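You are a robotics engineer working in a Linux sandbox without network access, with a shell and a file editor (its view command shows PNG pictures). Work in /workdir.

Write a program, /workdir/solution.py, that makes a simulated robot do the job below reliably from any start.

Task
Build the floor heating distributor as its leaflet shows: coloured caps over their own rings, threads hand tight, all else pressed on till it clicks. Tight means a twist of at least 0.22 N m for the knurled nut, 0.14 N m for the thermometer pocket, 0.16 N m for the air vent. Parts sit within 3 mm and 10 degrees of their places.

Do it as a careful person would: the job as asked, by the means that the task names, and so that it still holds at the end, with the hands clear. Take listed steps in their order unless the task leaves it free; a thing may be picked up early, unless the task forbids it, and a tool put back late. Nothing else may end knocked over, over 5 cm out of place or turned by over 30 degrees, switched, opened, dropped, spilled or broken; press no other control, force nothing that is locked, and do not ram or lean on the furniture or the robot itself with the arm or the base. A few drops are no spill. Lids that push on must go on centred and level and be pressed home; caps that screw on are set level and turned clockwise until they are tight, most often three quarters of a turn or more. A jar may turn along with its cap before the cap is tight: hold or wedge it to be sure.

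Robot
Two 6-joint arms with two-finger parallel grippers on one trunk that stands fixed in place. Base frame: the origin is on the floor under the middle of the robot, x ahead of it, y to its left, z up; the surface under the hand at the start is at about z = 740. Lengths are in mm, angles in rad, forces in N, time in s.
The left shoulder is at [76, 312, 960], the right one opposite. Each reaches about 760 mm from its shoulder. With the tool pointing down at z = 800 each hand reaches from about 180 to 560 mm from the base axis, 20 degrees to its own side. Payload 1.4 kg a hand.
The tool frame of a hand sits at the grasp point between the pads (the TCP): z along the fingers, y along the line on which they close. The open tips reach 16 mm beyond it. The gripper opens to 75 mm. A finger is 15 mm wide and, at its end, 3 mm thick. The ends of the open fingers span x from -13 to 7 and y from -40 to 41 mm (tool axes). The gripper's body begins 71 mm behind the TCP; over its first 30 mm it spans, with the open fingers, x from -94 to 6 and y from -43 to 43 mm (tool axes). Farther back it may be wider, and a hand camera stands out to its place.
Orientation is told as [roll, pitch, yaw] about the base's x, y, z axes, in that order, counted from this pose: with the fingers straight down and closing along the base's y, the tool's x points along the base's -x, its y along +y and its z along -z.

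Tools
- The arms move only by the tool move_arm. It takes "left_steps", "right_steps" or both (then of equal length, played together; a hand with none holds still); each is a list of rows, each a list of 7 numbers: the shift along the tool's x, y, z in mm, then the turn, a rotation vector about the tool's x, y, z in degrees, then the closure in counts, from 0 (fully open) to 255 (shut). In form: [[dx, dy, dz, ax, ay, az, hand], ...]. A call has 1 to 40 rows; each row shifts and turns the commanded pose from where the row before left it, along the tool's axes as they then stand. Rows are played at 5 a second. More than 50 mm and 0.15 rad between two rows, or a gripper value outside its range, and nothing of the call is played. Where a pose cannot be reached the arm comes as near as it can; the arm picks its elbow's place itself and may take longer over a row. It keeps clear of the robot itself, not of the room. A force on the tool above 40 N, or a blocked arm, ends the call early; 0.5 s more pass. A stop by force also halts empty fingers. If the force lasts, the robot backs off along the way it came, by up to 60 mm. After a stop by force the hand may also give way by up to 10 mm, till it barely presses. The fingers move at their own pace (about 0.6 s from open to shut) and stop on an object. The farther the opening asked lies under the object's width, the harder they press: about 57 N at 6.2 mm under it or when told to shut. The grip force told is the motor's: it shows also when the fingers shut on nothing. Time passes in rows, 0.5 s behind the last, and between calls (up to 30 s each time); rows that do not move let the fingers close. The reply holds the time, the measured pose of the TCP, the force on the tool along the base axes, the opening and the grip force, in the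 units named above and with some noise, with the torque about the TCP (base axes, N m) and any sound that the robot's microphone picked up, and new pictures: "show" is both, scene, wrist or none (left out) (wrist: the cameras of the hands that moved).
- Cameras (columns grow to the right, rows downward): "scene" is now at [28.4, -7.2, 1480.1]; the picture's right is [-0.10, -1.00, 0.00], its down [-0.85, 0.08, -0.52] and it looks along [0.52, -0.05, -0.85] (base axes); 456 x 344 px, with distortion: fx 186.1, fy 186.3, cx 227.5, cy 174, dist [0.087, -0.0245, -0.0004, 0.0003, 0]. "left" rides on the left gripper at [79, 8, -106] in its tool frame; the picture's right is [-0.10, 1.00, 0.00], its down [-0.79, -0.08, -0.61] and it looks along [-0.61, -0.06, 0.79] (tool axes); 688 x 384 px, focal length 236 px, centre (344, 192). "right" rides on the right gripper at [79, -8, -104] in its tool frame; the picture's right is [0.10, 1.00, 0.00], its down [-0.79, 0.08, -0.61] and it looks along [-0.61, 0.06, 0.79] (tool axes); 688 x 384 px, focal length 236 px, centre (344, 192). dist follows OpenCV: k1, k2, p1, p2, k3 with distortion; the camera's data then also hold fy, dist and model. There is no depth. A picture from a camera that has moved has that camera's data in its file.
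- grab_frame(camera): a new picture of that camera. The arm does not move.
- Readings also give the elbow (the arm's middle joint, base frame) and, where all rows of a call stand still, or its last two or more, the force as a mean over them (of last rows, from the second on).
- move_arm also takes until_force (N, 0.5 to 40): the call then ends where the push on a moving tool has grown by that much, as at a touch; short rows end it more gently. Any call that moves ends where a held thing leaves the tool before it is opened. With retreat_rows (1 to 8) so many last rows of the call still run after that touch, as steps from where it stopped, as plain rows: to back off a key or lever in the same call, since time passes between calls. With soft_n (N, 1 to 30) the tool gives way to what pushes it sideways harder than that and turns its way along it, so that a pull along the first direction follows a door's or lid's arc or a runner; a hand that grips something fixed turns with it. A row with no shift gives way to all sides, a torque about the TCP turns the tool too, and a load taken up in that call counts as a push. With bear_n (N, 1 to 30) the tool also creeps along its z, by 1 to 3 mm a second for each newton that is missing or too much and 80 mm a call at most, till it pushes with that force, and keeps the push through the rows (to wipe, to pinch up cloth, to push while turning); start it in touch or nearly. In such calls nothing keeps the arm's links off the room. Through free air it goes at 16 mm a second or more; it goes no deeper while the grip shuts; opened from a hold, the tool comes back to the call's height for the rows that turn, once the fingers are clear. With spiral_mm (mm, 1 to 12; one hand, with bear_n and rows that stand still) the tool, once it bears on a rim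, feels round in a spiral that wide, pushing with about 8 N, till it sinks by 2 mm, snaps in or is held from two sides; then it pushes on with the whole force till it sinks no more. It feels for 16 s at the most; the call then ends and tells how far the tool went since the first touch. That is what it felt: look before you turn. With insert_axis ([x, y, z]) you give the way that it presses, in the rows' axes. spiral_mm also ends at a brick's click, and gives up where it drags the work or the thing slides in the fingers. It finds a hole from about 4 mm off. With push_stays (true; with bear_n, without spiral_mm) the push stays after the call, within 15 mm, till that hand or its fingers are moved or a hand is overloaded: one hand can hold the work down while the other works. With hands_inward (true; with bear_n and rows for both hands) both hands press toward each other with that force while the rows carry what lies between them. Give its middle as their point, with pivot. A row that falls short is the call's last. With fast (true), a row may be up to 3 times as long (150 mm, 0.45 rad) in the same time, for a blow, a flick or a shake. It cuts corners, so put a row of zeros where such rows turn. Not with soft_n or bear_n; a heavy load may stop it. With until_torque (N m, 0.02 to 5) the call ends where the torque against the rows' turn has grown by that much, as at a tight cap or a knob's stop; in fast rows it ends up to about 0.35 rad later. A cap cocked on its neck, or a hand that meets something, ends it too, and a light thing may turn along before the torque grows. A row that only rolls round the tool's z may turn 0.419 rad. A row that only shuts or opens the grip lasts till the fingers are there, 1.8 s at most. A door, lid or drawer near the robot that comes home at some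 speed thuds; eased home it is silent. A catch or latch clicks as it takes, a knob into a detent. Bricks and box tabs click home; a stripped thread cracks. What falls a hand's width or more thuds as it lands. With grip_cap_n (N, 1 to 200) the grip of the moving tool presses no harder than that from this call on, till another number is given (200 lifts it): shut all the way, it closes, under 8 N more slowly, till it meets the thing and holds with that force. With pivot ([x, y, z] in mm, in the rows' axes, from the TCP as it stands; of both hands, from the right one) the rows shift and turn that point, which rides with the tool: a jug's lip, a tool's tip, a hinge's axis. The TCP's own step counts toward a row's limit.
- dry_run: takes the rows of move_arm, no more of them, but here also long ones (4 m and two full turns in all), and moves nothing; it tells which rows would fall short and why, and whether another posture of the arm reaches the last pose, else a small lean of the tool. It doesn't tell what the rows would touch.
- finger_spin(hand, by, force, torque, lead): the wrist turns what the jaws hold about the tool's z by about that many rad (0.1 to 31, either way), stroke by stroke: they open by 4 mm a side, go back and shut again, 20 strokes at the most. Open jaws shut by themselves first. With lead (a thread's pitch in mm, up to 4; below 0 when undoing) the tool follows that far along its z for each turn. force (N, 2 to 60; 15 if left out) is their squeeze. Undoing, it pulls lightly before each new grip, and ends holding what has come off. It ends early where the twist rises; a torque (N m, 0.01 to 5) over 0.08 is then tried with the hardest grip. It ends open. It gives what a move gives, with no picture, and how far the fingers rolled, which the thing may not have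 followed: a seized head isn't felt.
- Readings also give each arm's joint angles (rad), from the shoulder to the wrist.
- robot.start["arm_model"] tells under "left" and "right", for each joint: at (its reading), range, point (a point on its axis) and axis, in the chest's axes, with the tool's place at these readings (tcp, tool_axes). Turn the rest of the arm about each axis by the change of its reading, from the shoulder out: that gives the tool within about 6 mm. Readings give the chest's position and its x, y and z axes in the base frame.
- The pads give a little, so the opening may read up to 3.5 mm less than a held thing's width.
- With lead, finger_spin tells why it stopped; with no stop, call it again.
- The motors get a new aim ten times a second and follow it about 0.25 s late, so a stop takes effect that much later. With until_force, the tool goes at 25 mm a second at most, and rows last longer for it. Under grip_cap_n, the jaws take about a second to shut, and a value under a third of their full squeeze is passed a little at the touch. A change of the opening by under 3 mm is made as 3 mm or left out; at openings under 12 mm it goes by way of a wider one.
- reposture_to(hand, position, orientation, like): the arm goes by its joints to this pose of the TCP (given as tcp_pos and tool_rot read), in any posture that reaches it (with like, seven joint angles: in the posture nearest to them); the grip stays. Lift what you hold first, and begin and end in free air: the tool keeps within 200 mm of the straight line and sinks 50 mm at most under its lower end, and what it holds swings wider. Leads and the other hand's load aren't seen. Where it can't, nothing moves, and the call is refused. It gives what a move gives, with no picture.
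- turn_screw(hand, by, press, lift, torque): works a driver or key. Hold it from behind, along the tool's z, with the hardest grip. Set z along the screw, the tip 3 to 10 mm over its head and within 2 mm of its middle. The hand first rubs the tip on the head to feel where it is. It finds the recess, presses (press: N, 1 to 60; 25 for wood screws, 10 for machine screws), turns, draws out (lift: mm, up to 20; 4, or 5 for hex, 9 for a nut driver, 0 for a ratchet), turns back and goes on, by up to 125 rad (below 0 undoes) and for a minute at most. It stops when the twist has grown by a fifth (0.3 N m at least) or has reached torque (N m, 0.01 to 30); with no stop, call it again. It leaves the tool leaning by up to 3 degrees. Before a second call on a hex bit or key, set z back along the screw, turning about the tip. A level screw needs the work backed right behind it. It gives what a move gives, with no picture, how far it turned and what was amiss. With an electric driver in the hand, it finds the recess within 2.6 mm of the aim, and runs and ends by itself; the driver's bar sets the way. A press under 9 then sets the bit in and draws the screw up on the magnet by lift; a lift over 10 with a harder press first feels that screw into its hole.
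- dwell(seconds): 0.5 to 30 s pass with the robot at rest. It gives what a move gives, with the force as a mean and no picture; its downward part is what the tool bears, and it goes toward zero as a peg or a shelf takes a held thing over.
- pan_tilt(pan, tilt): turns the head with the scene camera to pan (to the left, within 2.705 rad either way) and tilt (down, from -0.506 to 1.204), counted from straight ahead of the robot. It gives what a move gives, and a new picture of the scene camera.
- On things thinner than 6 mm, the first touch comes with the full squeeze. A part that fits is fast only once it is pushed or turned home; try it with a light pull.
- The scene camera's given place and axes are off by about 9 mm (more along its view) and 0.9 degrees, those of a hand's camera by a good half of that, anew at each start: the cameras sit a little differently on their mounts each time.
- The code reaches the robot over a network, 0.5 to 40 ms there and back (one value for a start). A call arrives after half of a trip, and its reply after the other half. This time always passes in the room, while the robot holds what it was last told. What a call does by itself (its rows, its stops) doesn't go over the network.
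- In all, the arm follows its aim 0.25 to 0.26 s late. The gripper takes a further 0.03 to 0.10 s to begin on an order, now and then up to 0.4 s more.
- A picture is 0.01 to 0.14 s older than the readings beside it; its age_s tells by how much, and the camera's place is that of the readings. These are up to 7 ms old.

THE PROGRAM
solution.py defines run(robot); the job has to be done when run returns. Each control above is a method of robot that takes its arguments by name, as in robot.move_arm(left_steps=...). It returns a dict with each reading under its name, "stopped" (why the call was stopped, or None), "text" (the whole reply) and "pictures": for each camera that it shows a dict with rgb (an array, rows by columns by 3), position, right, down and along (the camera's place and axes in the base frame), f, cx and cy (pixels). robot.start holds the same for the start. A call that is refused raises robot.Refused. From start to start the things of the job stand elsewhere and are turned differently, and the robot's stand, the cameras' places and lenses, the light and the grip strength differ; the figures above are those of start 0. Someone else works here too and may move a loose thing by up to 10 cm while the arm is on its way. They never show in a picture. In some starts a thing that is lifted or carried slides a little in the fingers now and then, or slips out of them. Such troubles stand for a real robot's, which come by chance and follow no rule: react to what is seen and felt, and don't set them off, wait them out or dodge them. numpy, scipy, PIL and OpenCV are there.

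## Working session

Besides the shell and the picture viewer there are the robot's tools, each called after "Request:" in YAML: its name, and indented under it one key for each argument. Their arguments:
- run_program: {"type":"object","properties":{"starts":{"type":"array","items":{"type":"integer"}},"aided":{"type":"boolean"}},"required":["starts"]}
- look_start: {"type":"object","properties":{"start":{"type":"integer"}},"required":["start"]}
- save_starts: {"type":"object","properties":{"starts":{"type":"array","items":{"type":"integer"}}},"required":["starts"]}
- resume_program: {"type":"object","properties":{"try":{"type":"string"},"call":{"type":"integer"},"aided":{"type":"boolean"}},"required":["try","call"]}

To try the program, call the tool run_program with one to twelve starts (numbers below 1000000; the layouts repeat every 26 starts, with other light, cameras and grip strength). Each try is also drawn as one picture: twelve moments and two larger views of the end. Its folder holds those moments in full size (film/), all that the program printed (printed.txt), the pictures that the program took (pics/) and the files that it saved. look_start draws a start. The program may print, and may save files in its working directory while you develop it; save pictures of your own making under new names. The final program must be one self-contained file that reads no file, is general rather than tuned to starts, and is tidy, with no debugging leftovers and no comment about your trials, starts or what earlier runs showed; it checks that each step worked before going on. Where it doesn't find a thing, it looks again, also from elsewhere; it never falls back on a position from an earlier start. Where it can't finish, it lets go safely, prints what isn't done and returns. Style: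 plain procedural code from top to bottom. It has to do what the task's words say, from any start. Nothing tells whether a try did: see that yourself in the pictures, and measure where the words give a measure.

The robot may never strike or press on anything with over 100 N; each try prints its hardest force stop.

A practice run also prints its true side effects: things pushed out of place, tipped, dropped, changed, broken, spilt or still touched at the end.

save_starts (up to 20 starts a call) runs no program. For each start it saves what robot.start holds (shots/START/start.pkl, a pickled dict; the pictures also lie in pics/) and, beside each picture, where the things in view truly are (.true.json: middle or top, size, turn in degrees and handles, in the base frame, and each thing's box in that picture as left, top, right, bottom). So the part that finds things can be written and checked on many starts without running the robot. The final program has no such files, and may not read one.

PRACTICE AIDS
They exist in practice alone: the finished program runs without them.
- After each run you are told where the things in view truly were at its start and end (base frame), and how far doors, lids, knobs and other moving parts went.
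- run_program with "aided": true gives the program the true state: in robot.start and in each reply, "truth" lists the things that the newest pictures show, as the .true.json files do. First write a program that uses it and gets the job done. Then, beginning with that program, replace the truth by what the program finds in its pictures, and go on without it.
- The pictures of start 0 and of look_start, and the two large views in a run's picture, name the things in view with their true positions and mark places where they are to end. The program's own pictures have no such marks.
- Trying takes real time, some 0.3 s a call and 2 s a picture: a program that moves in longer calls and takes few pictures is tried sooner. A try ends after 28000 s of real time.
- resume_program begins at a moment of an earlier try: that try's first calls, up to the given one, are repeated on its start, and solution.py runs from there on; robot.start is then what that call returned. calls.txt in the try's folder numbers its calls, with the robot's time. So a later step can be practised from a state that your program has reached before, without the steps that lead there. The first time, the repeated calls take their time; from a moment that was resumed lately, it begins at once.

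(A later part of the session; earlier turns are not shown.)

```bash
cd /workdir; cat src/f_plan.py; cat dev/lib.py dev/rec.py dev/data.py dev/t26.py dev/t25.py
```

```text
# ------------------------------------------------------------------------- where the hand has room

CELL, MAP_CORNER, MAP_SIZE = 2.0, np.array([-720.0, -900.0]), (500, 900)


def hand_points():
    """Points on the hand's skin: x, y, z in the tool's axes, and how y grows with the held width and the opening."""
    points = []
    sections = np.array([(16, 3, -4, 1.2), *FINGER, (-70, 9, -62, 26)])[::-1]
    for z in (16, 13, 8, 2, -5, -13, -21, -30, -40, -50, -60):
        near, far, thick = (np.interp(z, sections[:, 0], column) for column in sections.T[1:])
        for x in (near, far):
            for side in (1, -1):
                points += [(x, 0, z, side / 2, 0), (x, side * thick, z, 0, side / 2)]
                points += [(x, side * thick / 2, z, side / 4, side / 4)] if thick > 7 else []
    profile = [(x, -69) for x in np.linspace(-96, 9, 8)] + [(x, z) for x in (-96, 9) for z in (-86, -103)]
    points += [(x, y, z, 0, 0) for x, z in profile for y in np.linspace(-52, 52, 9)]
    points += [(x, y, z, 0, 0) for x, z in ((-85, -135), (-85, -175), (30, -104), (50, -102)) for y in (-24, -8, 8, 24)]
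    camera = frame((79.3, 0, -106.3), -37.7 * DEG * EY)
    return np.array(points + [(*carry(camera, (x, y, z)), 0, 0) for x in (-15, 0, 15) for z in (-18, 7)
                              for y in (-24, -8, 8, 24)], np.float32)


HAND = hand_points()


def height_map(job, but=()):
    """How high things stand on the table: grown by a little, and by a good margin."""
    pieces = FIXTURE.pieces + block('leaflet', 160, 300, -900, 900, 0, 400) + block('cloth', -420, 160, 630, 900, 0, 115)
    for part in job.parts:
        if part.pose is not None and not any(part is other for other in but):
            pieces = pieces + moved(part.kind.shape.pieces, part.pose)
    heights = np.full(MAP_SIZE, TABLE, np.float32)
    for corners in sorted((np.vstack(piece[1:]) for piece in pieces), key=lambda corners: corners[:, 2].max()):
        cells = ((corners[:, 1::-1] - MAP_CORNER[::-1]) / CELL * 8).round().astype(np.int32)
        cv2.fillConvexPoly(heights, cv2.convexHull(cells), float(corners[:, 2].max()), shift=3)
    return np.stack([cv2.dilate(heights, cv2.getStructuringElement(cv2.MORPH_ELLIPSE, (size, size))) for size in (3, 9)])


def headroom(heights, tools, width, opening, points=HAND):
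    """For each pose of the tool, how far the hand stays above each of the two height maps."""
    jaw = tools[:, :3, 1:2]
    axes = np.concatenate([tools[:, :3, :3], jaw * np.reshape(width, (-1, 1, 1)), jaw * np.reshape(opening, (-1, 1, 1))], 2)
    places = (axes.reshape(-1, 5).astype(np.float32) @ points.T).reshape(len(tools), 3, len(points))
    places += tools[:, :3, 3:].astype(np.float32)
    i, j = (np.clip((places[:, k] - np.float32(MAP_CORNER[k] - CELL / 2)) / CELL, 0, MAP_SIZE[k] - 1).astype(np.int32)
            for k in (0, 1))
    cells = i * MAP_SIZE[1] + j
    return [(places[:, 2] - layer.take(cells)).min(1) for layer in heights]


def leeway(arm, tools):
    """For each pose of the tool, how far the arm stays from its joints' ends and, at 200 mm a rad, from the trunk."""
    tools = inverse(foot(arm)) @ tools
    q, bend = joints_for(arm.side, tools)
    read = q - arm.errors[:6]
    left = np.minimum(np.minimum(q, read) - JOINT_LOW, JOINT_HIGH - np.maximum(q, read)).min(1) - 0.04
    left = np.minimum(left, (bend - max(arm.errors[2], 0) - 0.32) / 2)
    skin = np.array([(*WRIST, 1), (79, 8 * arm.side, -106, 1), (-44, 0, -100, 1), (0, 0, 0, 1)])
    heading, pitch = -arm.side * q[:, 0], q[:, 1:4].sum(1)
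    x, y, z = (tools[:, :3] @ skin.T).transpose(1, 2, 0)
    last = (np.sin(pitch) * np.cos(heading), np.sin(pitch) * np.sin(heading), np.cos(pitch))
    x, y, z = (np.vstack([c, c[0] - 74 * along]) for c, along in zip((x, y, z), last))
    box = np.hypot(np.maximum(x - 187, 0), np.maximum(z - 866, 0))
    post = np.hypot(np.maximum(np.hypot(x - 60, y - 300 * arm.side) - 83, 0), np.maximum(z - 958, 0))
    apart = np.minimum(box, post) - np.array([[20], [16], [62], [30], [45]]) - 12
    return np.minimum(left, apart.min(0) / 200)


def awkwardness(arm, heights, tools, width, opening, lift):
    """A cost for coming down to each pose of the tool from so much higher; infinite where that can't be done."""
    width, opening = np.broadcast_to(width, len(tools)), np.broadcast_to(opening, len(tools))
    left = leeway(arm, tools)
    ok = np.flatnonzero(left > 0)
    left[ok] = np.minimum(left[ok], leeway(arm, frame(lift * EZ) @ tools[ok]))
    ok, cost = np.flatnonzero(left > 0), np.full(len(tools), np.inf)
    for batch in np.split(ok, np.arange(1500, len(ok), 1500)):
        near, wide = headroom(heights, tools[batch], width[batch], opening[batch])
        cost[batch] = np.where(near > 1.5, 0.12 * np.maximum(5 - near, 0) + 0.35 * (wide < 1), np.inf)
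    return cost + 1.5 * np.maximum(0.2 - left, 0) + 1.2 * abs(tools[:, 2, 1]) + 0.15 * (1 + tools[:, 2, 2])


# ------------------------------------------------------------------------ how parts can be held

# Where the jaws may take a part: a point, the axis of the part along which they close, width, opening and a cost.
ROUND_GRIPS = {
    'insert': [(38, EY, 13.2, 32, 0), (12, EY, 14.6, 34, 0.2), (30, EZ, 60, 73, 0.5)],
    'nut': [(11.5, EY, 34, 47, 0), (7, EY, 34, 47, 0.05)],
    **{colour: [(12.5, EY, 36, 49, 0), (9, EY, 36, 49, 0.05)] for colour in COLOURS},
    'pocket': [(35, EY, 24, 38, 0), (38.5, EY, 24, 38, 0.1), (15, EY, 11.2, 36, 0.3), (21, EZ, 42, 55, 0.3)],
    'dial': [(37.5, EY, 41.4, 54, 0), (18, EY, 5.4, 52, 0.3)],
    'vent': [(37, EY, 31.6, 45, 0), (33, EZ, 66, 75, 0.6)],
    'tip': [(10.5, EY, 16.6, 30, 0), (8, EY, 16.6, 30, 0.02), (5.5, EY, 16.6, 30, 0.1)]}
GRIPS = {name: [(height * EZ, *rest) for height, *rest in grips] for name, grips in ROUND_GRIPS.items()}
GRIPS['handle'] = [(14 * EZ, EY, 59.4, 73, 0), (9 * EZ, EX, 17.6, 31, 0.1), ((0, 22, 13.9), EZ, 20.2, 36, 0.3),
                   ((0, 26, 13.9), EZ, 20.2, 36, 0.4)]
PADS = (((-1, 0, 9), 0), ((-1, 0, 12), 0.15))  # points of the pads in the tool's axes, with a cost
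# In tight places: shifts of the hand along the tool's x and z, and by how much less the jaws open.
SQUEEZES = [(x, z, less) for x in (-4.5, 0, 3) for z in (0, -2.5) for less in (0, 5)]
PITCHES = sorted({*range(0, 360, 6), *range(51, 360, 90)})
# The tilts in which a part may be set down, with a cost for those in which it may roll or topple.
PLACINGS = {'insert': {0: 0.1, 81: 0.4}, 'pocket': {75: 0.05, 90: 0, 180: 0.1}, 'dial': {60: 0.2, 90: 0.4, 180: 0},
            'vent': {90: 0.2}, 'handle': {0: 0, 90: 0}, **{name: {0: 0, 90: 0.7, 180: 0} for name in ('nut', 'tip', *COLOURS)}}


def inside(shape, points, margin):
    return any(((points @ planes[:, :3].T - planes[:, 3]).max(1) < margin).any() for planes in shape.planes)


def holds_of(kind):
    """All ways to hold the kind of part: the tool's pose in the part's axes, width, opening and cost."""
    if kind.holds is None:
        rows, inner = [], HAND[HAND[:, 3] ** 2 == 0.25]
        for (point, jaw, width, opening, cost), (pad, extra) in product(GRIPS[kind.name], PADS):
            for sign, pitch in product((1, -1) if jaw[2] else (1,), [0] if jaw[2] and kind.name != 'handle' else PITCHES):
                tool = frame(point, sign * np.cross(EY, jaw) * np.pi / 2) @ leaning((0, 0, 0), 0, pitch * DEG) @ frame(-np.array(pad))
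                if not inside(kind.shape, carry(tool, inner[:, :3] + inner[:, 3:4] * (width + 5) * EY), 1.2):
                    rows.append((tool, width, opening, cost + extra))
        kind.holds = Record(**dict(zip(('tool', 'width', 'opening', 'cost'), map(np.array, zip(*rows)))))
    return kind.holds


def spins_of(kind, step):
    """The turns about its own axis that leave a part as it is."""
    return np.array([frame(turn=a * DEG * EZ) for a in range(0, 360, 180 if kind.name == 'handle' else step)])


def pairings(poses, spins, tools, slant):
    """Those poses of a part, spins and holds that bring the fingers down on it with the jaws about level."""
    spun = poses[:, None] @ spins
    down, jaw = (spun[:, :, 2, :3] @ tools[:, :3, k].T for k in (2, 1))
    i, j, k = np.nonzero((down < -0.42) & (abs(jaw) < slant))
    return i, k, spun[i, j] @ tools[k]


def seatings(arm, heights, seat, tools, width, opening):
    """The ways to bring a part that is held in one of these ways to its seat: hold, tool's pose and cost."""
    _, k, poses = pairings(raised(seat.pose, seat.loose * (seat.twist > 0))[None], spins_of(seat.kind, 5), tools, 0.2)
    k, poses = k[poses[:, 2, 0] < 0], poses[poses[:, 2, 0] < 0]
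    cost = awkwardness(arm, heights, poses, np.take(width, k), np.take(opening, k), seat.clear + 5 - seat.pose[2, 3] - seat.loose)
    away = unit(seat.pose[:2, 3] - shoulder_of(arm)[:2])
    return k, poses, cost + 0.6 * abs(poses[:, :2, 1] @ away) + 0.8 * seat.clicks * (1 + poses[:, 2, 2])


def free_spots(kind, heights):
    """Places on the board and the table where the part has room to lie."""
    flat = ((heights[0] <= 0) & (heights[1] == cv2.erode(heights[0], np.ones((5, 5))))).astype(np.uint8)
    x, y = (np.indices(MAP_SIZE).T * CELL + MAP_CORNER).T
    space = cv2.distanceTransform(flat, cv2.DIST_L2, 3) * CELL * ((x > BENCH[0] + 65) & (x < -60) & (abs(y) < 520))
    spots = []
    while space.max() > 0.8 * kind.reach and len(spots) < 70:
        at = np.unravel_index(np.minimum(space, 90).argmax(), MAP_SIZE)
        spots.append((x[at], y[at], heights[0][at], space[at]))
        cv2.circle(space, at[::-1], int(52 / CELL), 0, -1)
    return np.array(spots).reshape(-1, 4)


def rests_of(kind):
    """The poses in which the part may be set down on a floor at the origin, and their costs."""
    rests = [(resting(kind, (100, 0), yaw * DEG, tilt * DEG), cost) for tilt, cost in PLACINGS[kind.name].items()
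             for yaw in range(0, 360 if tilt % 180 else 180 if kind.name == 'handle' else 1, 15)]
    return np.array([shifted(pose, -100 * EX) for pose, _ in rests]), np.array([cost for _, cost in rests])


def new_plan(job, part, seat, but=()):
    """What it costs to get the part to its seat, from each way in which each arm can hold it."""
    plan = Record(part=part, seat=seat, heights=height_map(job, (part, *but)), spots=None)
    holds = holds_of(part.kind)
    plan.held = np.full((2, len(holds.cost)), np.inf)
    for arm, costs in zip(job.arms, plan.held):
        k, _, cost = seatings(arm, plan.heights, seat, holds.tool, holds.width, holds.opening)
        np.minimum.at(costs, k, cost)
    return plan


def add_detours(job, plan):
    """Extends the plan by setting the part down and taking it anew, as often as that helps."""
    kind, holds = plan.part.kind, holds_of(plan.part.kind)
    plan.spots, (plan.rests, extra) = free_spots(kind, plan.heights), rests_of(kind)
    i, k, tools = pairings(plan.rests, spins_of(kind, 15), holds.tool, 0.2)
    clear = headroom(np.zeros((1, *MAP_SIZE), np.float32), tools, holds.width[k], holds.opening[k], HAND[::3])[0] > -5
    i, k, tools, links = i[clear], k[clear], tools[clear], [np.zeros((3, 0))]
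    for n, spot in enumerate(plan.spots):
        for a, arm in enumerate(job.arms):
            if length(spot[:2] - shoulder_of(arm)[:2]) < 620:
                cost = awkwardness(arm, plan.heights, frame(spot[:3]) @ tools, holds.width[k], holds.opening[k], 40)
                links.append(np.array([n * len(extra) + i, a * len(holds.cost) + k, cost])[:, cost < np.inf])
    rest, hold, cost = np.hstack(links)
    rest, hold, held = rest.astype(int), hold.astype(int), plan.held.reshape(-1)
    setting = (1 + extra + 0.008 * np.maximum(70 - plan.spots[:, 3:], 0)).ravel()
    for _ in range(6):
        lying = np.full(len(setting), np.inf)
        np.minimum.at(lying, rest, setting[rest] + cost + np.tile(holds.cost, 2)[hold] + held[hold])
        np.minimum.at(held, hold, cost + lying[rest])
    plan.lying = lying.reshape(-1, len(extra))


def unlike(poses, pose):
    """How differently the poses are turned than this one, in units of about 16 degrees."""
    return length((poses - pose)[:, :3, :3].reshape(-1, 9)) / 0.4


def choose_grasp(job, plan, near=None):
    """The best way to take the part from where it lies; one close to the grasp named as near is preferred."""
    holds, best = holds_of(plan.part.kind), Record(cost=np.inf, awkward=np.inf)
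    _, k, tools = pairings(plan.part.pose[None], spins_of(plan.part.kind, 5), holds.tool, 0.55)
    for (x, z, less), (arm, held) in product([(0, 0, 0), *SQUEEZES], zip(job.arms, plan.held)):
        makeshift = bool(x or z or less)
        if makeshift and (plan.spots is None or best.awkward < 0.9 and not best.makeshift):
            break
        ok = held[k] < np.inf
        j, poses = k[ok], tools[ok] @ frame((x, 0, z))
        awkward = awkwardness(arm, plan.heights, poses, holds.width[j], holds.opening[j] - less, 40)
        cost = awkward + holds.cost[j] + held[j] + 0.5 * makeshift + 0.03 * (abs(x) + less - 2 * z)
        cost += 0.15 * abs(poses[:, :2, 1] @ unit(plan.part.pose[:2, 3] - shoulder_of(arm)[:2]))
        for failed in plan.part.failed:
            cost += 0.7 * np.exp(-unlike(poses, failed))
        if near:
            cost += 0.3 * np.minimum(unlike(poses, near.tool) + (arm is not near.arm), 1)
        if len(cost) and cost.min() < best.cost:
            n = cost.argmin()
            best = Record(cost=cost[n], awkward=awkward[n], makeshift=makeshift, arm=arm, tool=poses[n],
                          width=holds.width[j[n]], opening=holds.opening[j[n]] - less)
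    return best


def choose_seating(arm, plan):
    """The cost and the part's pose at the seat, for the part as the arm now holds it."""
    _, tools, cost = seatings(arm, plan.heights, plan.seat, inverse(arm.hold)[None], [arm.span], [arm.opening])
    return (cost.min(), tools[cost.argmin()] @ arm.hold) if len(cost) else (np.inf, None)


def choose_place(arm, plan):
    """The cost and the pose in which to set down the part as the arm now holds it."""
    i, _, tools = pairings(plan.rests, spins_of(plan.part.kind, 5), inverse(arm.hold)[None], 0.5)
    best, here = (np.inf, None), tool_pose(arm)
    for spot, lying in zip(plan.spots, np.minimum(plan.lying, 50)):
        poses = frame(spot[:3]) @ tools
        cost = awkwardness(arm, plan.heights, poses, arm.span, arm.opening, 40) + lying[i] + length(spot[:2] - here[:2, 3]) / 3000
        if len(cost) and cost.min() < best[0]:
            best = cost.min(), poses[cost.argmin()] @ arm.hold
    return best
import glob,pickle,sys,os,time,json
for _f in sorted(glob.glob('/workdir/src/[a-y]_*.py')): exec(compile(open(_f).read(),_f,'exec'))
np.set_printoptions(precision=2,suppress=True,linewidth=200)
def sheet(ims,cols,out='/workdir/v/a.png'):
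    w=max(i.shape[1] for i in ims);h=max(i.shape[0] for i in ims)
    W=np.zeros((h*((len(ims)+cols-1)//cols),w*cols,3),np.uint8)
    for k,im in enumerate(ims): W[(k//cols)*h:(k//cols)*h+im.shape[0],(k%cols)*w:(k%cols)*w+im.shape[1]]=im
    cv2.imwrite(out,W[:,:,::-1])
def draw(view,items=(),sc=1,txt='',at=None,half=None,rot=True):
    rgb=view if isinstance(view,np.ndarray) else view.rgb;o=np.zeros(2)
    if at is not None:
        half=np.broadcast_to(half,2);o=np.round(at)-half;rgb=cv2.getRectSubPix(rgb,tuple(int(x) for x in 2*half+1),tuple(map(float,np.round(at))))
    im=cv2.resize(rgb,None,fx=sc,fy=sc,interpolation=cv2.INTER_CUBIC)
    for uv,col in items:
        for u in uv: cv2.circle(im,tuple(((u-o+.5)*sc-.5).round().astype(int)),0 if sc<5 else 1,col,-1)
    if rot: im=im[::-1,::-1].copy()
    if txt: cv2.putText(im,txt,(3,13),0,.45,(0,0,0),3);cv2.putText(im,txt,(3,13),0,.45,(255,255,0),1)
    return im
def load(run): return pickle.load(open(f'/workdir/runs/{run}/log.pkl','rb'))
def new_job(robot,reply):
    job=Record(robot=robot,arms=[new_arm('left',1),new_arm('right',-1)],parts=[]);take_readings(job,reply)
    for a in job.arms: a.command=a.read;a.adrift=False
    return job
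def truth_all(s):
    seen={}
    for c in ['scene','left','right']:
        for t in json.load(open(f'/workdir/shots/{s%26}/pics/000_{c}.true.json'))['things']: seen[(t['name'],tuple(t['centre']))]=t
    return list(seen.values())
def short(n):
    for k,v in (('insert','insert'),('nut','nut'),('pocket','pocket'),('dial','dial'),('air vent','vent'),('vent cap','tip'),('red','red'),('green','green'),('blue','blue'),('yellow','yellow'),('handle','handle')):
        if k in n: return v
    return n
def replay(run):
    """calibrated job and the views of a logged run"""
    start,log,arms=load(run);job=new_job(None,start);job.arms=[Record(**a) for a in arms];views=[];truth={}
    for n,kw,r in log:
        if n=='grab_frame' and kw['camera']!='scene':
            arm=job.arms[kw['camera']=='right'];arm.local=np.eye(4);v=hand_view(arm,r['pictures'][arm.name],arm.q,arm.width);v.camera=tool_pose(arm)@camera_mount(arm);views.append(v)
        elif n!='grab_frame': take_readings(job,r)
        for t in r.get('truth',[]): truth[t['name'],tuple(t['centre'])]=t
    return job,views,list(truth.values())
STAND={0:(690,-65),1:(640,-15),2:(590,35),3:(690,-115),4:(640,85),5:(690,-15),6:(640,35),7:(640,-65),8:(690,-65),9:(640,-65),10:(690,-115),11:(590,35)}
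def cached(robot):
    """job with the calibration of an earlier run of this start"""
    s=int(os.getcwd().split('start')[-1]);job=new_job(robot,robot.start)
    if not os.path.exists(f'/workdir/dev/cal{s}.pkl'): pickle.dump(load(f'009_start{s}')[2],open(f'/workdir/dev/cal{s}.pkl','wb'))
    job.arms=[Record(**a) for a in pickle.load(open(f'/workdir/dev/cal{s}.pkl','rb'))];take_readings(job,robot.start);job.s=s
    for a in job.arms: a.command=a.read;a.adrift=False
    return job
def W(s,p): return np.array(p,float)-(*STAND[s],749)
def track(run):
    """commanded and measured joints after each plain move"""
    start,log,arms=load(run);job=new_job(None,start);cmd={a.name:a.read for a in job.arms};out=[]
    for k,(n,kw,r) in enumerate(log):
        if n=='grab_frame': continue
        take_readings(job,r)
        for a in job.arms:
            if a.name+'_steps' in kw:
                for row in kw[a.name+'_steps']:
                    if cmd[a.name] is not None: cmd[a.name]=cmd[a.name]@nudge(np.r_[row[:3],np.array(row[3:6])*DEG])
                if 'bear_n' in kw or r['stopped'] or 'out of reach' in r['text']: cmd[a.name]=None
                if cmd[a.name] is None: continue
                T,P,A=chain(a.side,a.q);tau=(np.cross(A,T[:3,3]-P)@a.force)/1000+A@a.torque
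                out.append((k+1,a.name,joints_for(a.side,cmd[a.name])[0],a.q,tau,r['time_s']))
    return out
def revive(c):
    v=new_view(dict(rgb=c.rgb,f=c.f,cx=c.centre[0]+.5,cy=c.centre[1]+.5));v.masked=cover(v,gripper(c.width),inverse(c.mount),3);v.__dict__.update({k:x for k,x in vars(c).items() if k!='centre'});return v
NAMES=['insert']*4+['nut']*4+list(COLOURS)+['pocket','vent','dial','tip','handle']
def parts(): return [Record(kind=KINDS[n],pose=None,arm=None,mark=0,seat=None,failed=[]) for n in NAMES]
import pickle,sys,time,numpy as np
class Rec:
    """logs every call, without the pixels"""
    def __init__(s,robot,verbose=False):
        s.r=robot;s.start=robot.start;s.Refused=robot.Refused;s.n=0;s.last=robot.start;s.f=open('log.pkl','wb');s.put('start',{},robot.start);s.truth=[];s.time=0
    def put(s,n,kw,r):
        r=dict(r);r['pictures']={c:{k:v for k,v in p.items() if k!='rgb'} for c,p in r.get('pictures',{}).items()};pickle.dump((n,kw,r),s.f);s.f.flush()
    def note(s,tag,x): pickle.dump(('note',tag,x),s.f);s.f.flush()
    def __getattr__(s,n):
        def f(**kw):
            r=getattr(s.r,n)(**kw);s.n+=1;s.put(n,kw,r);s.last=r;s.time=r.get('time_s',s.time)
            if n=='grab_frame': s.truth=r.get('truth',[])
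            return r
        return f
def read_log(run):
    f=open(f'/workdir/runs/{run}/log.pkl','rb');out=[]
    while True:
        try: out.append(pickle.load(f))
        except (EOFError,pickle.UnpicklingError): return out
from lib import *
def data(s):
    V,close,truth,off,arms=pickle.load(open(f'/workdir/dev/sv/{s}.pkl','rb'))
    V=V[:7]+V[11:18]+V[7:11]+V[18:];g=np.zeros(3)
    for v in V+close: v.masked=np.zeros((384,688),bool);v.masked=cover(v,gripper(75),inverse(v.mount),3);v.grey=g=grey_of(v,g)
    return V,close,truth,off,arms
ALLS=[*range(23),24]
from lib import *
def tiltof(T): return np.degrees(np.arccos(-T[2,2]))*(1 if T[2,0]<0 else -1)
def setup(s):
    V,close,truth,off,arms=pickle.load(open(f'/workdir/dev/sv/{s}.pkl','rb'));job=Record(arms=[Record(**a) for a in arms],parts=parts())
    for a in job.arms: a.local=np.eye(4);a.q=posture(a,*PARK)
    F=pickle.load(open(f'sv/found{s}.pkl','rb'))
    for p,(n,P) in zip(job.parts,F):
        if P is None:
            c=[t[1] for t in truth if t[0]==n and not any(Q is not None and length(middle(KINDS[m],Q)-t[1])<12 for m,Q in F)][0];P=resting(p.kind,c,0,0)
        if s==18 and n=='tip' or s==3 and n=='nut' and P[2,2]<.5: P=resting(p.kind,middle(p.kind,P),0,0)
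        p.pose=P
    return job,off
if __name__=='__main__':
  for s in map(int,sys.argv[1:]):
    job,off=setup(s);line='';t0=time.process_time();picks=0
    for seat in leaflet():
        c=[]
        for p in job.parts:
            if p.kind is seat.kind and p.seat is None:
                plan=new_plan(job,p,seat);c.append((choose_grasp(job,plan).cost,len(c),plan))
        if min(c)[0]>1.6:
            for _,_,plan in c: add_detours(job,plan)
            c=[(choose_grasp(job,plan).cost,k,plan) for _,k,plan in c]
        cost,_,plan=min(c);p=plan.part;line+=f' {p.kind.name[:2]}{cost:.1f}:'
        for k in range(8):
            g=choose_grasp(job,plan)
            if g.cost==np.inf: line+='NONE' +('seat' if plan.held.min()==np.inf else '');break
            a=g.arm;a.hold=inverse(g.tool)@p.pose;a.span,a.opening=g.width,g.opening;picks+=1
            c1,P=choose_seating(a,plan);c2,Q=choose_place(a,plan) if plan.spots is not None else (np.inf,None)
            line+=f'{a.name[0].upper()}{tiltof(g.tool):.0f}'+('!' if g.makeshift else '')+(f'[{g.awkward:.1f}w{g.width:.0f}]' if g.awkward>.7 else '');c1=np.inf if g.makeshift else c1
            if c1<=c2: line+=f'>{tiltof(P@inverse(a.hold)):.0f}' if k or abs(p.pose[2,2]-1)>.02 else '';break
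            p.pose=Q;line+=f'({np.degrees(np.arccos(np.clip(Q[2,2],-1,1))):.0f})'
        p.pose=seat.pose;p.seat=seat
    print(s,[int(x) for x in off],f'{time.process_time()-t0:.0f}s n{picks}',line,flush=True)
from data import *
for s in map(int,sys.argv[1:]):
    V,close,truth,off,arms=data(s)
    job=Record(parts=parts(),found=[]);t0=time.process_time();find_parts(job,V);dt=time.process_time()-t0;line=''
    for p in job.parts:
        if p.pose is None: line+=f' [{p.kind.name} MISSING]';continue
        c=middle(p.kind,p.pose);e=[(length(P-c),abs(angle(EZ,p.pose[:3,2])/DEG-t),t) for n,P,t,y in truth if n==p.kind.name]
        d,a,t=min(e) if e else (0,0,0);line+=(f' {p.kind.name[:2]}{p.mark*100:.0f}' if p.mark<.55 or d>4 or a>7 else '')+(f'<{d:.0f}mm,{angle(EZ,p.pose[:3,2])/DEG:.0f}/{t}>' if d>4 or a>7 else '')
    wrong=sorted([(m,k.name) for m,P,k in job.found if not any(p.kind is k and p.pose is not None and length(middle(k,p.pose)-middle(k,P))<12 for p in job.parts)])[::-1]
    print(s,f'{dt:.0f}s n{len(job.found)}',line,'|',' '.join(f'{n[:2]}{m*100:.0f}' for m,n in wrong[:2]),flush=True)
    pickle.dump([(p.kind.name,p.pose) for p in job.parts],open(f'sv/found{s}.pkl','wb'))
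```

```bash
cd /workdir; cat dev/ex.py; cat solution.py; cat dev/o1 | head -30
```

```text
from lib import *
from rec import Rec
def pinch(point,heading,tilt,pad=(-1,0,5)): return leaning(point,heading,tilt*DEG)@frame(-np.array(pad,float))
def goto(job,arm,T,z=140):
    A=tool_pose(arm)
    if A[2,3]<z-20: glide(job,arm,raised(A,z-A[2,3]),pace=25,rest=0)
    U=raised(T,max(0,z-T[2,3]));assert room(arm,U)>0,room(arm,U);sweep(job,arm,motor_joints(arm,U)[0],30);glide(job,arm,T,pace=20)
def peek(job,arm,tag,names=()):
    v=look(job,arm);T=job.robot.log[-1][2].get('truth',[])
    print('LOOK',len(job.robot.log),tag,v.located,round(getattr(v,'fit',0),2),'tool',tool_pose(arm)[:3,3],[(short(t['name']),W(job.s,t['centre']).tolist(),t['tilt'],t['yaw']) for t in T if short(t['name']) in names and (abs(W(job.s,t['centre'])[0])<40 or length(W(job.s,t['centre'])-tool_pose(arm)[:3,3])<50)],flush=True)
    return v
def pos(arm): return tool_pose(arm)[:3,3]
def pick(job,arm,P,tilt,width,heading=None,pad=(-1,0,5),force=200):
    G=pinch(P,heading_to(arm,P) if heading is None else heading,tilt,pad);arm.grip=counts(width)
    goto(job,arm,raised(G,45));look(job,arm);glide(job,arm,G);print('at',pos(arm)-G[:3,3]);set_grip(job,arm,0,force);print('gripped',pos(arm)-G[:3,3]);arm.part=1
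    glide(job,arm,raised(G,40))
VERB=[True]
def wrap(f):
    def run(robot):
        sys.stdout=open('out.txt','w');robot=Rec(robot,VERB[0]);job=cached(robot)
        try: f(job,robot,*job.arms)
        finally: robot.save([vars(a) for a in job.arms])
    return run

def tau_of(a):
    T,P,A=chain(a.side,a.q);return (np.cross(A,T[:3,3]-P)@a.force)/1000+A@a.torque
def rep(job,a,tag): print(f"{tag:12s} t={job.reply['time_s']} lag",(aim_of(a)-a.q)/DEG,'d',a.read[:3,3]-a.command[:3,3],'tau',tau_of(a),'F',a.force,job.reply['stopped'] or '',flush=True)
def wait(job,t): take_readings(job,job.robot.dwell(seconds=t))
def pose_of(part): return part.pose
def in_hand(job,arm,v,spread=(.7,.5,.7,.01,.002,.01)):
    """refines arm.hold (part in tool frame)"""
    x,fit,pr=settle([(v,inverse(camera_mount(arm)),arm.hold,edges_of(arm.part.shape,spacing=1.5))],spread,(3,2,1.2,.8,.8));arm.hold=nudge(x)@arm.hold
    print('  inhand %.2f'%fit,x[:3],x[3:]/DEG);v.hold=arm.hold
def take(job,arm,kind,base,h,tilt,width,heading=None,pad=(-1,0,5),force=200):
    pick(job,arm,base+h*EZ,tilt,width,heading,pad,force);arm.part=KINDS[kind];G=pinch(base+h*EZ,heading_to(arm,base) if heading is None else heading,tilt,pad);arm.hold=inverse(G)@frame(base)
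def held(arm): return tool_pose(arm)@arm.hold
def tool_for(arm,foot_at,heading):
    """tool pose with the held part upright at foot_at"""
    R=arm.hold[:3,:3].T;z=R@EZ;turn=heading-np.arctan2(z[1],z[0]);return frame(foot_at,turn*EZ)@inverse(arm.hold)
def servo(job,arm,target,heading,n=4,names=()):
    off=np.zeros(3)
    for k in range(n):
        glide(job,arm,shifted(tool_for(arm,target,heading),off));v=peek(job,arm,'servo',names);in_hand(job,arm,v);e=target-held(arm)[:3,3];print('  err',e)
        if length(e[:2])<.6 and abs(e[2])<1.5: break
        off=off+true_pose(arm,aim_of(arm))[:3,3]-shifted(tool_for(arm,target,heading),off)[:3,3]+e
    return off
def sound(job): return [l for l in job.reply['text'].split('\n') if l.startswith('heard')] or ''
def press(job,arm,F,T=None,n=4,rest=2):
    T=tool_pose(arm) if T is None else T;P=carry(T,arm.hold[:3,3]);q=pushing(arm,T,P,-F*EZ);q0=aim_of(arm)
    play(job,arm,[q0+(q-q0)*k/n for k in range(1,n+1)] if length(q-q0)<.1*n else swing(arm,q0,q,12),rest=rest);H=held(arm)
    print(f'press {F} t={job.reply["time_s"]} foot',H[:3,3],'axis',H[:2,2]/DEG,'F',arm.force,'lag',(aim_of(arm)-arm.q)/DEG,job.reply['stopped'] or '',sound(job),flush=True)

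def upright_at(arm,foot_at):
    T=tool_pose(arm);return tool_for(arm,foot_at,np.arctan2(T[1,2],T[0,2]))
def ramp(job,arm,forces):
    for F in forces:
        press(job,arm,F,upright_at(arm,held(arm)[:3,3]))
        if sound(job): return True
def lower(job,arm,S,h,off,zs):
    for z in zs:
        glide(job,arm,shifted(tool_for(arm,S+z*EZ,h),off),pace=2);print('lower',z,held(arm)[:3,3],arm.force,sound(job))
        if held(arm)[2,3]>S[2]+z+5: break
def strokes(job,arm,P,tilt,n,half,width,F=2,force=200,pad=(1,0,8),names=()):
    h0=heading_to(arm,P);z=P[2]
    for k in range(n):
        G=lambda a: pinch(P,h0+a*DEG,tilt,pad)
        arm.grip=counts(width);play(job,arm,[],rest=1);h=tool_pose(arm);a0=(np.arctan2(h[1,2],h[0,2])-h0)/DEG
        play(job,arm,[motor_joints(arm,G(a))[0] for a in np.linspace(a0,half,int(abs(half-a0)/7)+2)[1:]]);peek(job,arm,'open',names)
        set_grip(job,arm,0,force)
        for a0,a1 in ((half,0),(0,-half)):
            play(job,arm,[pushing(arm,G(a),P,-F*EZ) for a in np.linspace(a0,a1,6)[1:]],rest=2);T=tool_pose(arm);c=carry(T,pad)
            print(f' stroke {k} to {a1}: at {(np.arctan2(T[1,2],T[0,2])-h0)/DEG:.1f}',c,'F',arm.force,'Tz %.2f'%(arm.torque[2]),'lag',(aim_of(arm)-arm.q)/DEG,'w',arm.width,job.reply['stopped'] or '',sound(job),flush=True)
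        play(job,arm,[motor_joints(arm,pinch(P,np.arctan2(T[1,2],T[0,2]),tilt,pad))[0]],rest=0)

def again(run):
    """decorator: go on from the end of that run, with its arms"""
    def deco(f):
        def go(robot):
            sys.stdout=open('out.txt','w');robot=Rec(robot,VERB[0]);job=new_job(robot,robot.start);job.s=int(run.split('start')[-1].split('_')[0])
            job.arms=[Record(**a) for a in load(run)[2]];take_readings(job,robot.start)
            try: f(job,robot,*job.arms)
            finally: robot.save([vars(a) for a in job.arms])
        return go
    return deco
def true_of(job,name,near):
    T=[t for t in job.robot.log[-1][2].get('truth',[]) if short(t['name'])==name and length(W(job.s,t['centre'])[:2]-near[:2])<25]
    return [(W(job.s,t['centre']).tolist(),t['tilt'],t['yaw']) for t in T]
def strokes2(job,arm,P,tilt,n,half,width,F=2,force=200,pad=(1,0,8),name='nut',stop=9,every=1):
    h0=heading_to(arm,P);P=np.array(P,float)
    for k in range(n):
        G=lambda a: pinch(P,h0+a*DEG,tilt,pad)
        arm.grip=counts(width);play(job,arm,[],rest=1);h=tool_pose(arm);a0=(np.arctan2(h[1,2],h[0,2])-h0)/DEG
        play(job,arm,[motor_joints(arm,G(a))[0] for a in np.linspace(a0,half,int(abs(half-a0)/7)+2)[1:]])
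        if k%every==0: look(job,arm);print('   true',true_of(job,name,P))
        set_grip(job,arm,0,force);worst=0
        for a0,a1 in ((half,0),(0,-half)):
            play(job,arm,[pushing(arm,G(a),P,-F*EZ) for a in np.linspace(a0,a1,6)[1:]],rest=2);T=tool_pose(arm);c=carry(T,pad);at=(np.arctan2(T[1,2],T[0,2])-h0)/DEG
            tz=arm.torque[2]+np.cross(T[:3,3]-c,arm.force)[2]/1000;worst=max(worst,tz)
            print(f' s{k} to {a1}: at {at:.1f}',c.round(1),'F',arm.force,'Tz %.2f %.2f'%(arm.torque[2],tz),'lag',((aim_of(arm)-arm.q)/DEG).round(1),'w',arm.width,job.reply['stopped'] or '',sound(job),flush=True)
        play(job,arm,[motor_joints(arm,pinch(P,np.arctan2(T[1,2],T[0,2]),tilt,pad))[0]],rest=0)
        if worst>stop: break

def hd(arm): T=tool_pose(arm);return np.arctan2(T[1,2],T[0,2])
def tz(arm,P): return arm.torque[2]+np.cross(pos(arm)-P,arm.force)[2]/1000
def screw(job,arm,P,tilt,n,half,width,name,force=200,stop=.15,step=8,pad=(1,0,8),pitch=1.5,F=2):
    h0=heading_to(arm,P);P=np.array(P,float);total=0
    for k in range(n):
        G=lambda a: pinch(P,h0+a*DEG,tilt,pad)
        arm.grip=counts(width);a0=(hd(arm)-h0)/DEG
        play(job,arm,[motor_joints(arm,G(a))[0] for a in [a0,*np.linspace(a0,half,int(abs(half-a0)/8)+2)[1:]]],rest=0)
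        if k%5==0: look(job,arm);print('   true',true_of(job,name,P))
        set_grip(job,arm,0,force);a0=(hd(arm)-h0)/DEG
        why=play(job,arm,[pushing(arm,G(a),P,-F*EZ) for a in np.linspace(half,-half,int(2*half/step)+2)[1:]],rest=0,**({'until_torque':stop} if stop else {}));at=(hd(arm)-h0)/DEG;total+=a0-at;P[2]-=pitch*(a0-at)/360
        print(f' s{k} t={job.reply["time_s"]} {a0:.1f}..{at:.1f} sum {total:.0f}',carry(tool_pose(arm),pad).round(1),'F',arm.force,'Tz %.2f'%tz(arm,P),'w',arm.width,arm_gf(job,arm),why or '',sound(job),flush=True)
        if why or tz(arm,P)>.25: break
    return P
def arm_gf(job,arm): return job.reply[arm.name+'_gripper_force']
def fine(job,arm,P,tilt,steps,name,pad=(1,0,8)):
    h=hd(arm)
    for d in steps:
        play(job,arm,[motor_joints(arm,pinch(P,h-d*DEG,tilt,pad))[0]],rest=2)
        print(f'  fine {d}: at {(h-hd(arm))/DEG:.1f} Tz {tz(arm,P):.2f}',arm.force,arm.width,job.reply['stopped'] or '',sound(job),flush=True)
        if sound(job) or job.reply['stopped']: break
    look(job,arm);print('   true',true_of(job,name,P))
    play(job,arm,[motor_joints(arm,pinch(P,hd(arm),tilt,pad))[0]],rest=1)
def regrip(job,arm,P,tilt,half,width,pad=(1,0,8),force=200):
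    h0=heading_to(arm,P);arm.grip=counts(width);a0=(hd(arm)-h0)/DEG
    play(job,arm,[motor_joints(arm,pinch(P,h0+a*DEG,tilt,pad))[0] for a in [a0,*np.linspace(a0,half,int(abs(half-a0)/8)+2)[1:]]],rest=0);set_grip(job,arm,0,force)
def let_go(job,arm,width):
    set_grip(job,arm,width);arm.part=None;glide(job,arm,raised(tool_pose(arm),45),pace=20)
def put(job,arm,S,above,zs,name):
    h=heading_to(arm,S);goto(job,arm,tool_for(arm,S+(above+8)*EZ,h),z=max(140,S[2]+above+50));off=servo(job,arm,S+above*EZ,h,3,[name]);lower(job,arm,S,h,off,zs);look(job,arm);print('   true',true_of(job,name,S))
def click(job,arm,name,forces):
    T=upright_at(arm,held(arm)[:3,3]);P=T[:3,3]
    for F in forces:
        press(job,arm,F,upright_at(arm,held(arm)[:3,3]),n=3)
        if sound(job) or job.reply['stopped']: break
    look(job,arm);print('   true',true_of(job,name,P));glide(job,arm,T,pace=8);print('unloaded',held(arm)[:3,3],arm.force)
    look(job,arm);print('   true',true_of(job,name,P))
    for F in (-3,-6):
        press(job,arm,F,upright_at(arm,held(arm)[:3,3]),n=3)
    look(job,arm);print('   pulled',true_of(job,name,P));glide(job,arm,T,pace=8)
def around(job,arm,P,views):
    for dh,tilt,up in views:
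        T=leaning(P+up*EZ,heading_to(arm,P)+dh*DEG,tilt*DEG)
        if room(arm,T)>0.03: goto(job,arm,T,z=90);look(job,arm)
import sys; sys.path.insert(0,'/workdir/dev')
from lib import *
from rec import Rec
def pose_of(p): return p.pose
import lib; lib.pose_of=pose_of
def keep(v,arm):
    return Record(rgb=v.rgb,masked=None,focal=v.focal,centre=v.centre,dist=None,camera=v.camera,mount=arm.mount,q=v.q,name=arm.name)
def run(robot):
    sys.stdout=open('out.txt','w');robot=Rec(robot);job=new_job(robot,robot.start);t0=time.time()
    stand=find_stand(robot.start['pictures']['scene']);print(inverse(stand)[:3,3],spin_of(stand)/DEG)
    off=np.round((inverse(stand)[:2,3]-(40,35))/50)*50+(40,35);print(off)
    for a in job.arms: a.stand=stand;park(job,a)
    out=[];close=[];truth={}
    g=robot.r.grab_frame
    def spy(**kw):
        r=g(**kw)
        for t in r.get('truth',[]): truth[t['name'],tuple(t['centre'])]=t
        return r
    class R2:
        Refused=robot.Refused;grab_frame=staticmethod(spy);move_arm=robot.r.move_arm
    robot.r=R2
    for a in job.arms:
        V=survey(job,a)
        for v in V: v.slopes=None
        for x,y,z,heading,tilt,roll in CLOSE_VIEWS:
            place=np.array([x,y*a.side,z],float)
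            while True:
                T=leaning(place,heading_to(a,place)+heading*a.side*DEG,tilt*DEG)@frame(turn=roll*DEG*EZ)
                if room(a,T)>0.08: break
                place[:2]-=15*unit(place[:2]-shoulder_of(a)[:2])
            sweep(job,a,motor_joints(a,T)[0]);v=look(job,a);v.slopes=None;V.append(v)
        a.local=np.eye(4)
        for v in V: v.camera=true_pose(a,v.q)@camera_mount(a);out.append(keep(v,a))
        print(a.name,[round(getattr(v,'fit',0),2) for v in V],a.agreed,flush=True)
        for t in list(truth.values()):
            n=short(t['name']);P=np.array(t['centre'])-(*off,749)
            if n in (('dial','pocket') if a.side>0 else ('tip','handle')):
                for tilt,up in ((46,50),(12,80)):
                    T=leaning(P+up*EZ+(25 if n=='dial' else 0)*EZ,heading_to(a,P),tilt*DEG)
                    if room(a,T)>.03 and (tilt==46 or n in('tip','handle')):
                        sweep(job,a,motor_joints(a,raised(T,135-T[2,3]))[0]);glide(job,a,T,pace=20);v=look(job,a);c=keep(v,a);c.what=n;c.located=v.located;close.append(c);glide(job,a,raised(T,135-T[2,3]),pace=25,rest=0)
        park(job,a)
    pickle.dump((out,close,list(truth.values()),off,[{k:v for k,v in vars(a).items()} for a in job.arms]),open('views.pkl','wb'));print(robot.time,time.time()-t0,flush=True)
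0 [690, -65] 10s n22  in0.2:L60 in0.4:L60 in1.3:L48(0)R54>54 in1.3:L48(0)R48>48 nu2.1:R0(0)L51>51 nu0.9:R54 nu0.7:R51 nu0.8:R48 re0.8:L55 ye0.9:R51 gr0.6:R52 bl0.6:R48 po0.6:L-39>51 ve1.4:R17(90)R-42>48 di0.8:L50 ti1.1:R48 ha2.8:R7(90)L-42>48
1 [640, -15] 4s n19  in0.1:L42 in0.1:L48 in0.2:L54 in0.8:L61 nu0.8:L51 nu0.6:R51 nu0.6:R42 nu0.8:R18>42 re0.4:L43 ye0.9:L52 gr0.5:R42 bl0.4:R37 po2.7:L25!(90)L-42>48 ve0.1:R36 di0.6:L36 ti0.9:R30 ha2.2:R-39(0)L36>36
2 [590, 35] 3s n19  in0.1:L30 in0.1:L30 in0.1:L36 in1.6:L28(0)L48>48 nu0.8:R54 nu0.6:R51 nu0.6:R42 nu0.6:R36 re0.2:L30 ye0.2:L31 gr0.4:R43 bl0.2:R37 po0.7:L-39>36 ve0.8:R-31>60 di0.4:L23 ti0.8:R30 ha2.7:R6(90)L-42>48
3 [690, -115] 13s n26  in0.4:L60 in1.3:L-1(0)R60>60 in1.3:L31(0)R51>51 in1.3:L48(0)R48>48 nu0.9:R54 nu0.7:R54 nu0.6:R51 nu0.6:R48 re2.1:R31(0)R54>54 ye2.1:L-1(0)R51>51 gr1.6:R55[0.9w36]>51 bl0.6:R48 po1.5:L3(75)L-21>54 ve2.0:R40(90)R-42>48 di2.7:L48(90)L-30>60 ti1.0:R48 ha2.9:R33(90)L-36>54
4 [640, 85] 4s n19  in0.1:L36 in0.1:L42 in0.1:L48 in1.5:R-38[1.2w13]>51 nu0.6:L42 nu1.1:R37>60 nu0.7:R54 nu0.7:R48 re0.3:L37 ye0.5:L37 gr0.4:L43 bl0.5:R51 po1.4:L-6(75)L-39>36 ve0.3:R-42>48 di0.6:L42 ti1.0:R48 ha2.2:R-36(0)L36>36
5 [690, -15] 13s n22  in0.1:L54 in0.2:L61 in0.2:R60 in1.4:L48(0)R54>54 nu1.8:R1(0)L51>51 nu2.4:R-42(90)L-30>60 nu0.8:R54 nu0.8:R51 re0.6:L52 ye1.4:L52 gr0.9:R51 bl0.6:R51 po2.9:L-23[1.3w24](75)L-27>48 ve0.5:R-42>48 di0.8:L47 ti1.0:R48 ha2.9:R18(90)L-42>48
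6 [640, 35] 4s n19  in0.1:L42 in0.1:L42 in0.1:R51 in0.2:L60 nu0.7:L51 nu0.9:R54 nu0.8:R48 nu0.9:R30>60 re0.4:L36 ye0.5:L43 gr0.7:L49 bl0.5:R43 po1.4:L14(75)L-39>36 ve0.1:R43 di0.6:L16>30 ti1.0:R48 ha2.4:R0(90)L-42>48
7 [640, -65] 5s n20  in0.1:L48 in0.1:R48 in0.2:L61 in1.2:L6(0)R42>42 nu0.7:R54 nu0.6:R48 nu0.6:R42 nu0.7:R42 re0.5:L49 ye1.3:R56[0.8w36]>48 gr0.4:R42 bl0.3:R36 po1.4:L0(75)L-24>51 ve0.1:R36 di0.6:L41 ti1.0:R30 ha2.6:R49[0.7w59](0)L36>36
8 [690, -65] 11s n22  in0.2:L60 in0.2:R60 in1.3:L33(0)R54>54 in1.3:L48(0)R48>48 nu2.1:R0(0)L51>51 nu0.8:R54 nu0.7:R51 nu0.7:R48 re0.9:L52 ye0.8:R52 gr0.6:R51 bl0.6:R49 po1.5:L1(75)L-21>54 ve0.1:R48 di0.8:L50 ti1.0:R48 ha2.5:R-1(90)L-42>48
9 [640, -65] 5s n20  in0.1:L48 in0.1:L51 in0.2:L60 in1.8:L27(81)R-33>48 nu0.8:R51 nu0.6:R48 nu0.7:R42 nu0.8:R23>42 re1.0:L32>42 ye0.5:R49 gr0.4:R43 bl0.4:R42 po2.2:L0(90)L-42>48 ve0.1:R36 di0.6:L41 ti0.9:R36 ha2.5:R-42(0)L36>36
10 [690, -115] 9s n23  in0.2:R60 in0.1:R54 in1.3:L24(0)R48>48 in1.2:L24(0)R48>48 nu0.9:R54 nu0.7:R51 nu0.7:R48 nu1.8:R21(0)R48>48 re0.9:R53 ye0.7:R52 gr0.5:R48 bl0.6:R48 po2.2:L42(90)L-30>60 ve2.0:R40(90)R-42>48 di1.7:L60[0.8w41] ti1.0:R48 ha2.8:R21(90)L-36>54
11 [590, 35] 3s n19  in0.1:L30 in0.1:L36 in0.1:R42 in0.2:L48 nu0.8:R54 nu0.6:R48 nu0.6:R42 nu0.7:R36 re0.3:L31 ye0.4:L31 gr0.5:L43 bl0.4:R36 po0.5:L-15>60 ve0.2:R-42>48 di2.5:L48(90)L-42>48 ti0.7:R30 ha2.1:R49(0)L24>24
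```

View /workdir/start0/pics/000_scene.png

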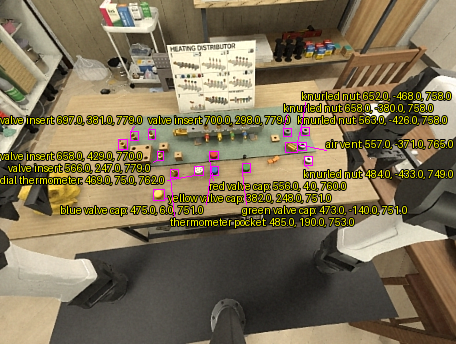

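```bash
cd /workdir; ls runs | tr '\n' ' '; ls runs/016* | head -30; cat shots/0/pics/000_scene.true.json | head -c 5000; nproc; free -m
```

```text
007_start0 007_start21 007_start3 007_start8 008_start8 009_start0 009_start1 009_start10 009_start11 009_start2 009_start3 009_start4 009_start5 009_start6 009_start7 009_start8 009_start9 010_start1 011_start1 012_start1 013_start1 014_start11 015_start11 016_start1 016_start10 016_start11 016_start2 016_start3 016_start4 016_start5 016_start6 016_start7 016_start8 016_start9 017_start12 017_start13 017_start14 017_start15 017_start16 017_start17 017_start18 017_start19 017_start20 017_start21 017_start22 017_start24 runs/016_start1:
calls.txt
film
film.png
log.pkl
out.txt
pics
printed.txt
solution.py

runs/016_start10:
calls.txt
film
film.png
log.pkl
out.txt
pics
printed.txt
probe.pkl
solution.py

runs/016_start11:
calls.txt
film
film.png
log.pkl
out.txt
pics
printed.txt
solution.py
{"time_s": 0.0, "things": [{"name": "valve insert", "centre": [700.0, 298.0, 779.0], "size": [23.0, 23.0, 60.0], "yaw": 93.0, "tilt": 0, "foot_top_z": [749.0, 809.0], "box": [148, 129, 155, 139]}, {"name": "valve insert", "centre": [658.0, 429.0, 770.0], "size": [23.0, 23.0, 60.0], "yaw": -64.0, "tilt": 0, "foot_top_z": [740.0, 800.0], "box": [118, 139, 127, 149]}, {"name": "valve insert", "centre": [697.0, 381.0, 779.0], "size": [23.0, 23.0, 60.0], "yaw": 141.0, "tilt": 0, "foot_top_z": [749.0, 809.0], "box": [130, 131, 138, 140]}, {"name": "valve insert", "centre": [566.0, 247.0, 779.0], "size": [23.0, 23.0, 60.0], "yaw": -163.0, "tilt": 0, "foot_top_z": [749.0, 809.0], "box": [157, 151, 163, 160]}, {"name": "knurled nut", "centre": [484.0, -433.0, 749.0], "size": [34.0, 32.0, 18.0], "yaw": -64.0, "tilt": 0, "foot_top_z": [740.0, 758.0], "box":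 [304, 156, 312, 165]}, {"name": "knurled nut", "centre": [563.0, -426.0, 758.0], "size": [34.0, 32.0, 18.0], "yaw": -11.0, "tilt": 0, "foot_top_z": [749.0, 767.0], "box": [297, 142, 306, 150]}, {"name": "knurled nut", "centre": [658.0, -380.0, 758.0], "size": [34.0, 32.0, 18.0], "yaw": 101.0, "tilt": 0, "foot_top_z": [749.0, 767.0], "box": [283, 128, 291, 136]}, {"name": "knurled nut", "centre": [652.0, -468.0, 758.0], "size": [34.0, 32.0, 18.0], "yaw": -50.0, "tilt": 0, "foot_top_z": [749.0, 767.0], "box": [301, 127, 309, 135]}, {"name": "red valve cap", "centre": [556.0, 4.0, 760.0], "size": [36.0, 36.0, 23.0], "yaw": 162.0, "tilt": 0, "foot_top_z": [749.0, 772.0], "box": [209, 151, 218, 159]}, {"name": "yellow valve cap", "centre": [382.0, 248.0, 751.0], "size": [36.0, 36.0, 23.0], "yaw": -124.0, "tilt": 0, "foot_top_z": [740.0, 763.0], "box": [153, 189, 164, 200]}, {"name": "green valve cap", "centre": [473.0, -140.0, 751.0], "size": [36.0, 36.0, 23.0], "yaw": 67.0, "tilt": 0, "foot_top_z": [740.0, 763.0], "box": [242, 163, 250, 172]}, {"name": "blue valve cap", "centre": [475.0, 6.0, 751.0], "size": [36.0, 36.0, 23.0], "yaw": 18.0, "tilt": 0, "foot_top_z": [740.0, 763.0], "box": [210, 166, 218, 175]}, {"name": "thermometer pocket", "centre": [485.0, 190.0, 753.0], "size": [27.0, 26.0, 42.0], "yaw": -51.0, "tilt": 90, "foot_top_z": [740.0, 766.0], "box": [170, 169, 178, 177]}, {"name": "dial thermometer", "centre": [469.0, 75.0, 762.0], "size": [42.0, 42.0, 44.0], "yaw": -163.0, "tilt": 0, "foot_top_z": [740.0, 784.0], "box": [194, 166, 203, 175]}, {"name": "air vent", "centre": [557.0, -371.0, 765.0], "size": [32.0, 32.0, 66.0], "yaw": 41.0, "tilt": 90, "foot_top_z": [749.0, 781.0], "box": [285, 142, 297, 152]}, {"name": "vent cap", "centre": [532.0, -142.0, 757.0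], "size": [17.0, 17.0, 16.0], "yaw": 174.0, "tilt": 0, "foot_top_z": [749.0, 765.0]}]}2
               total        used        free      shared  buff/cache   available
Mem:            3984         357        3234          13         618        3627
Swap:              0           0           0
```

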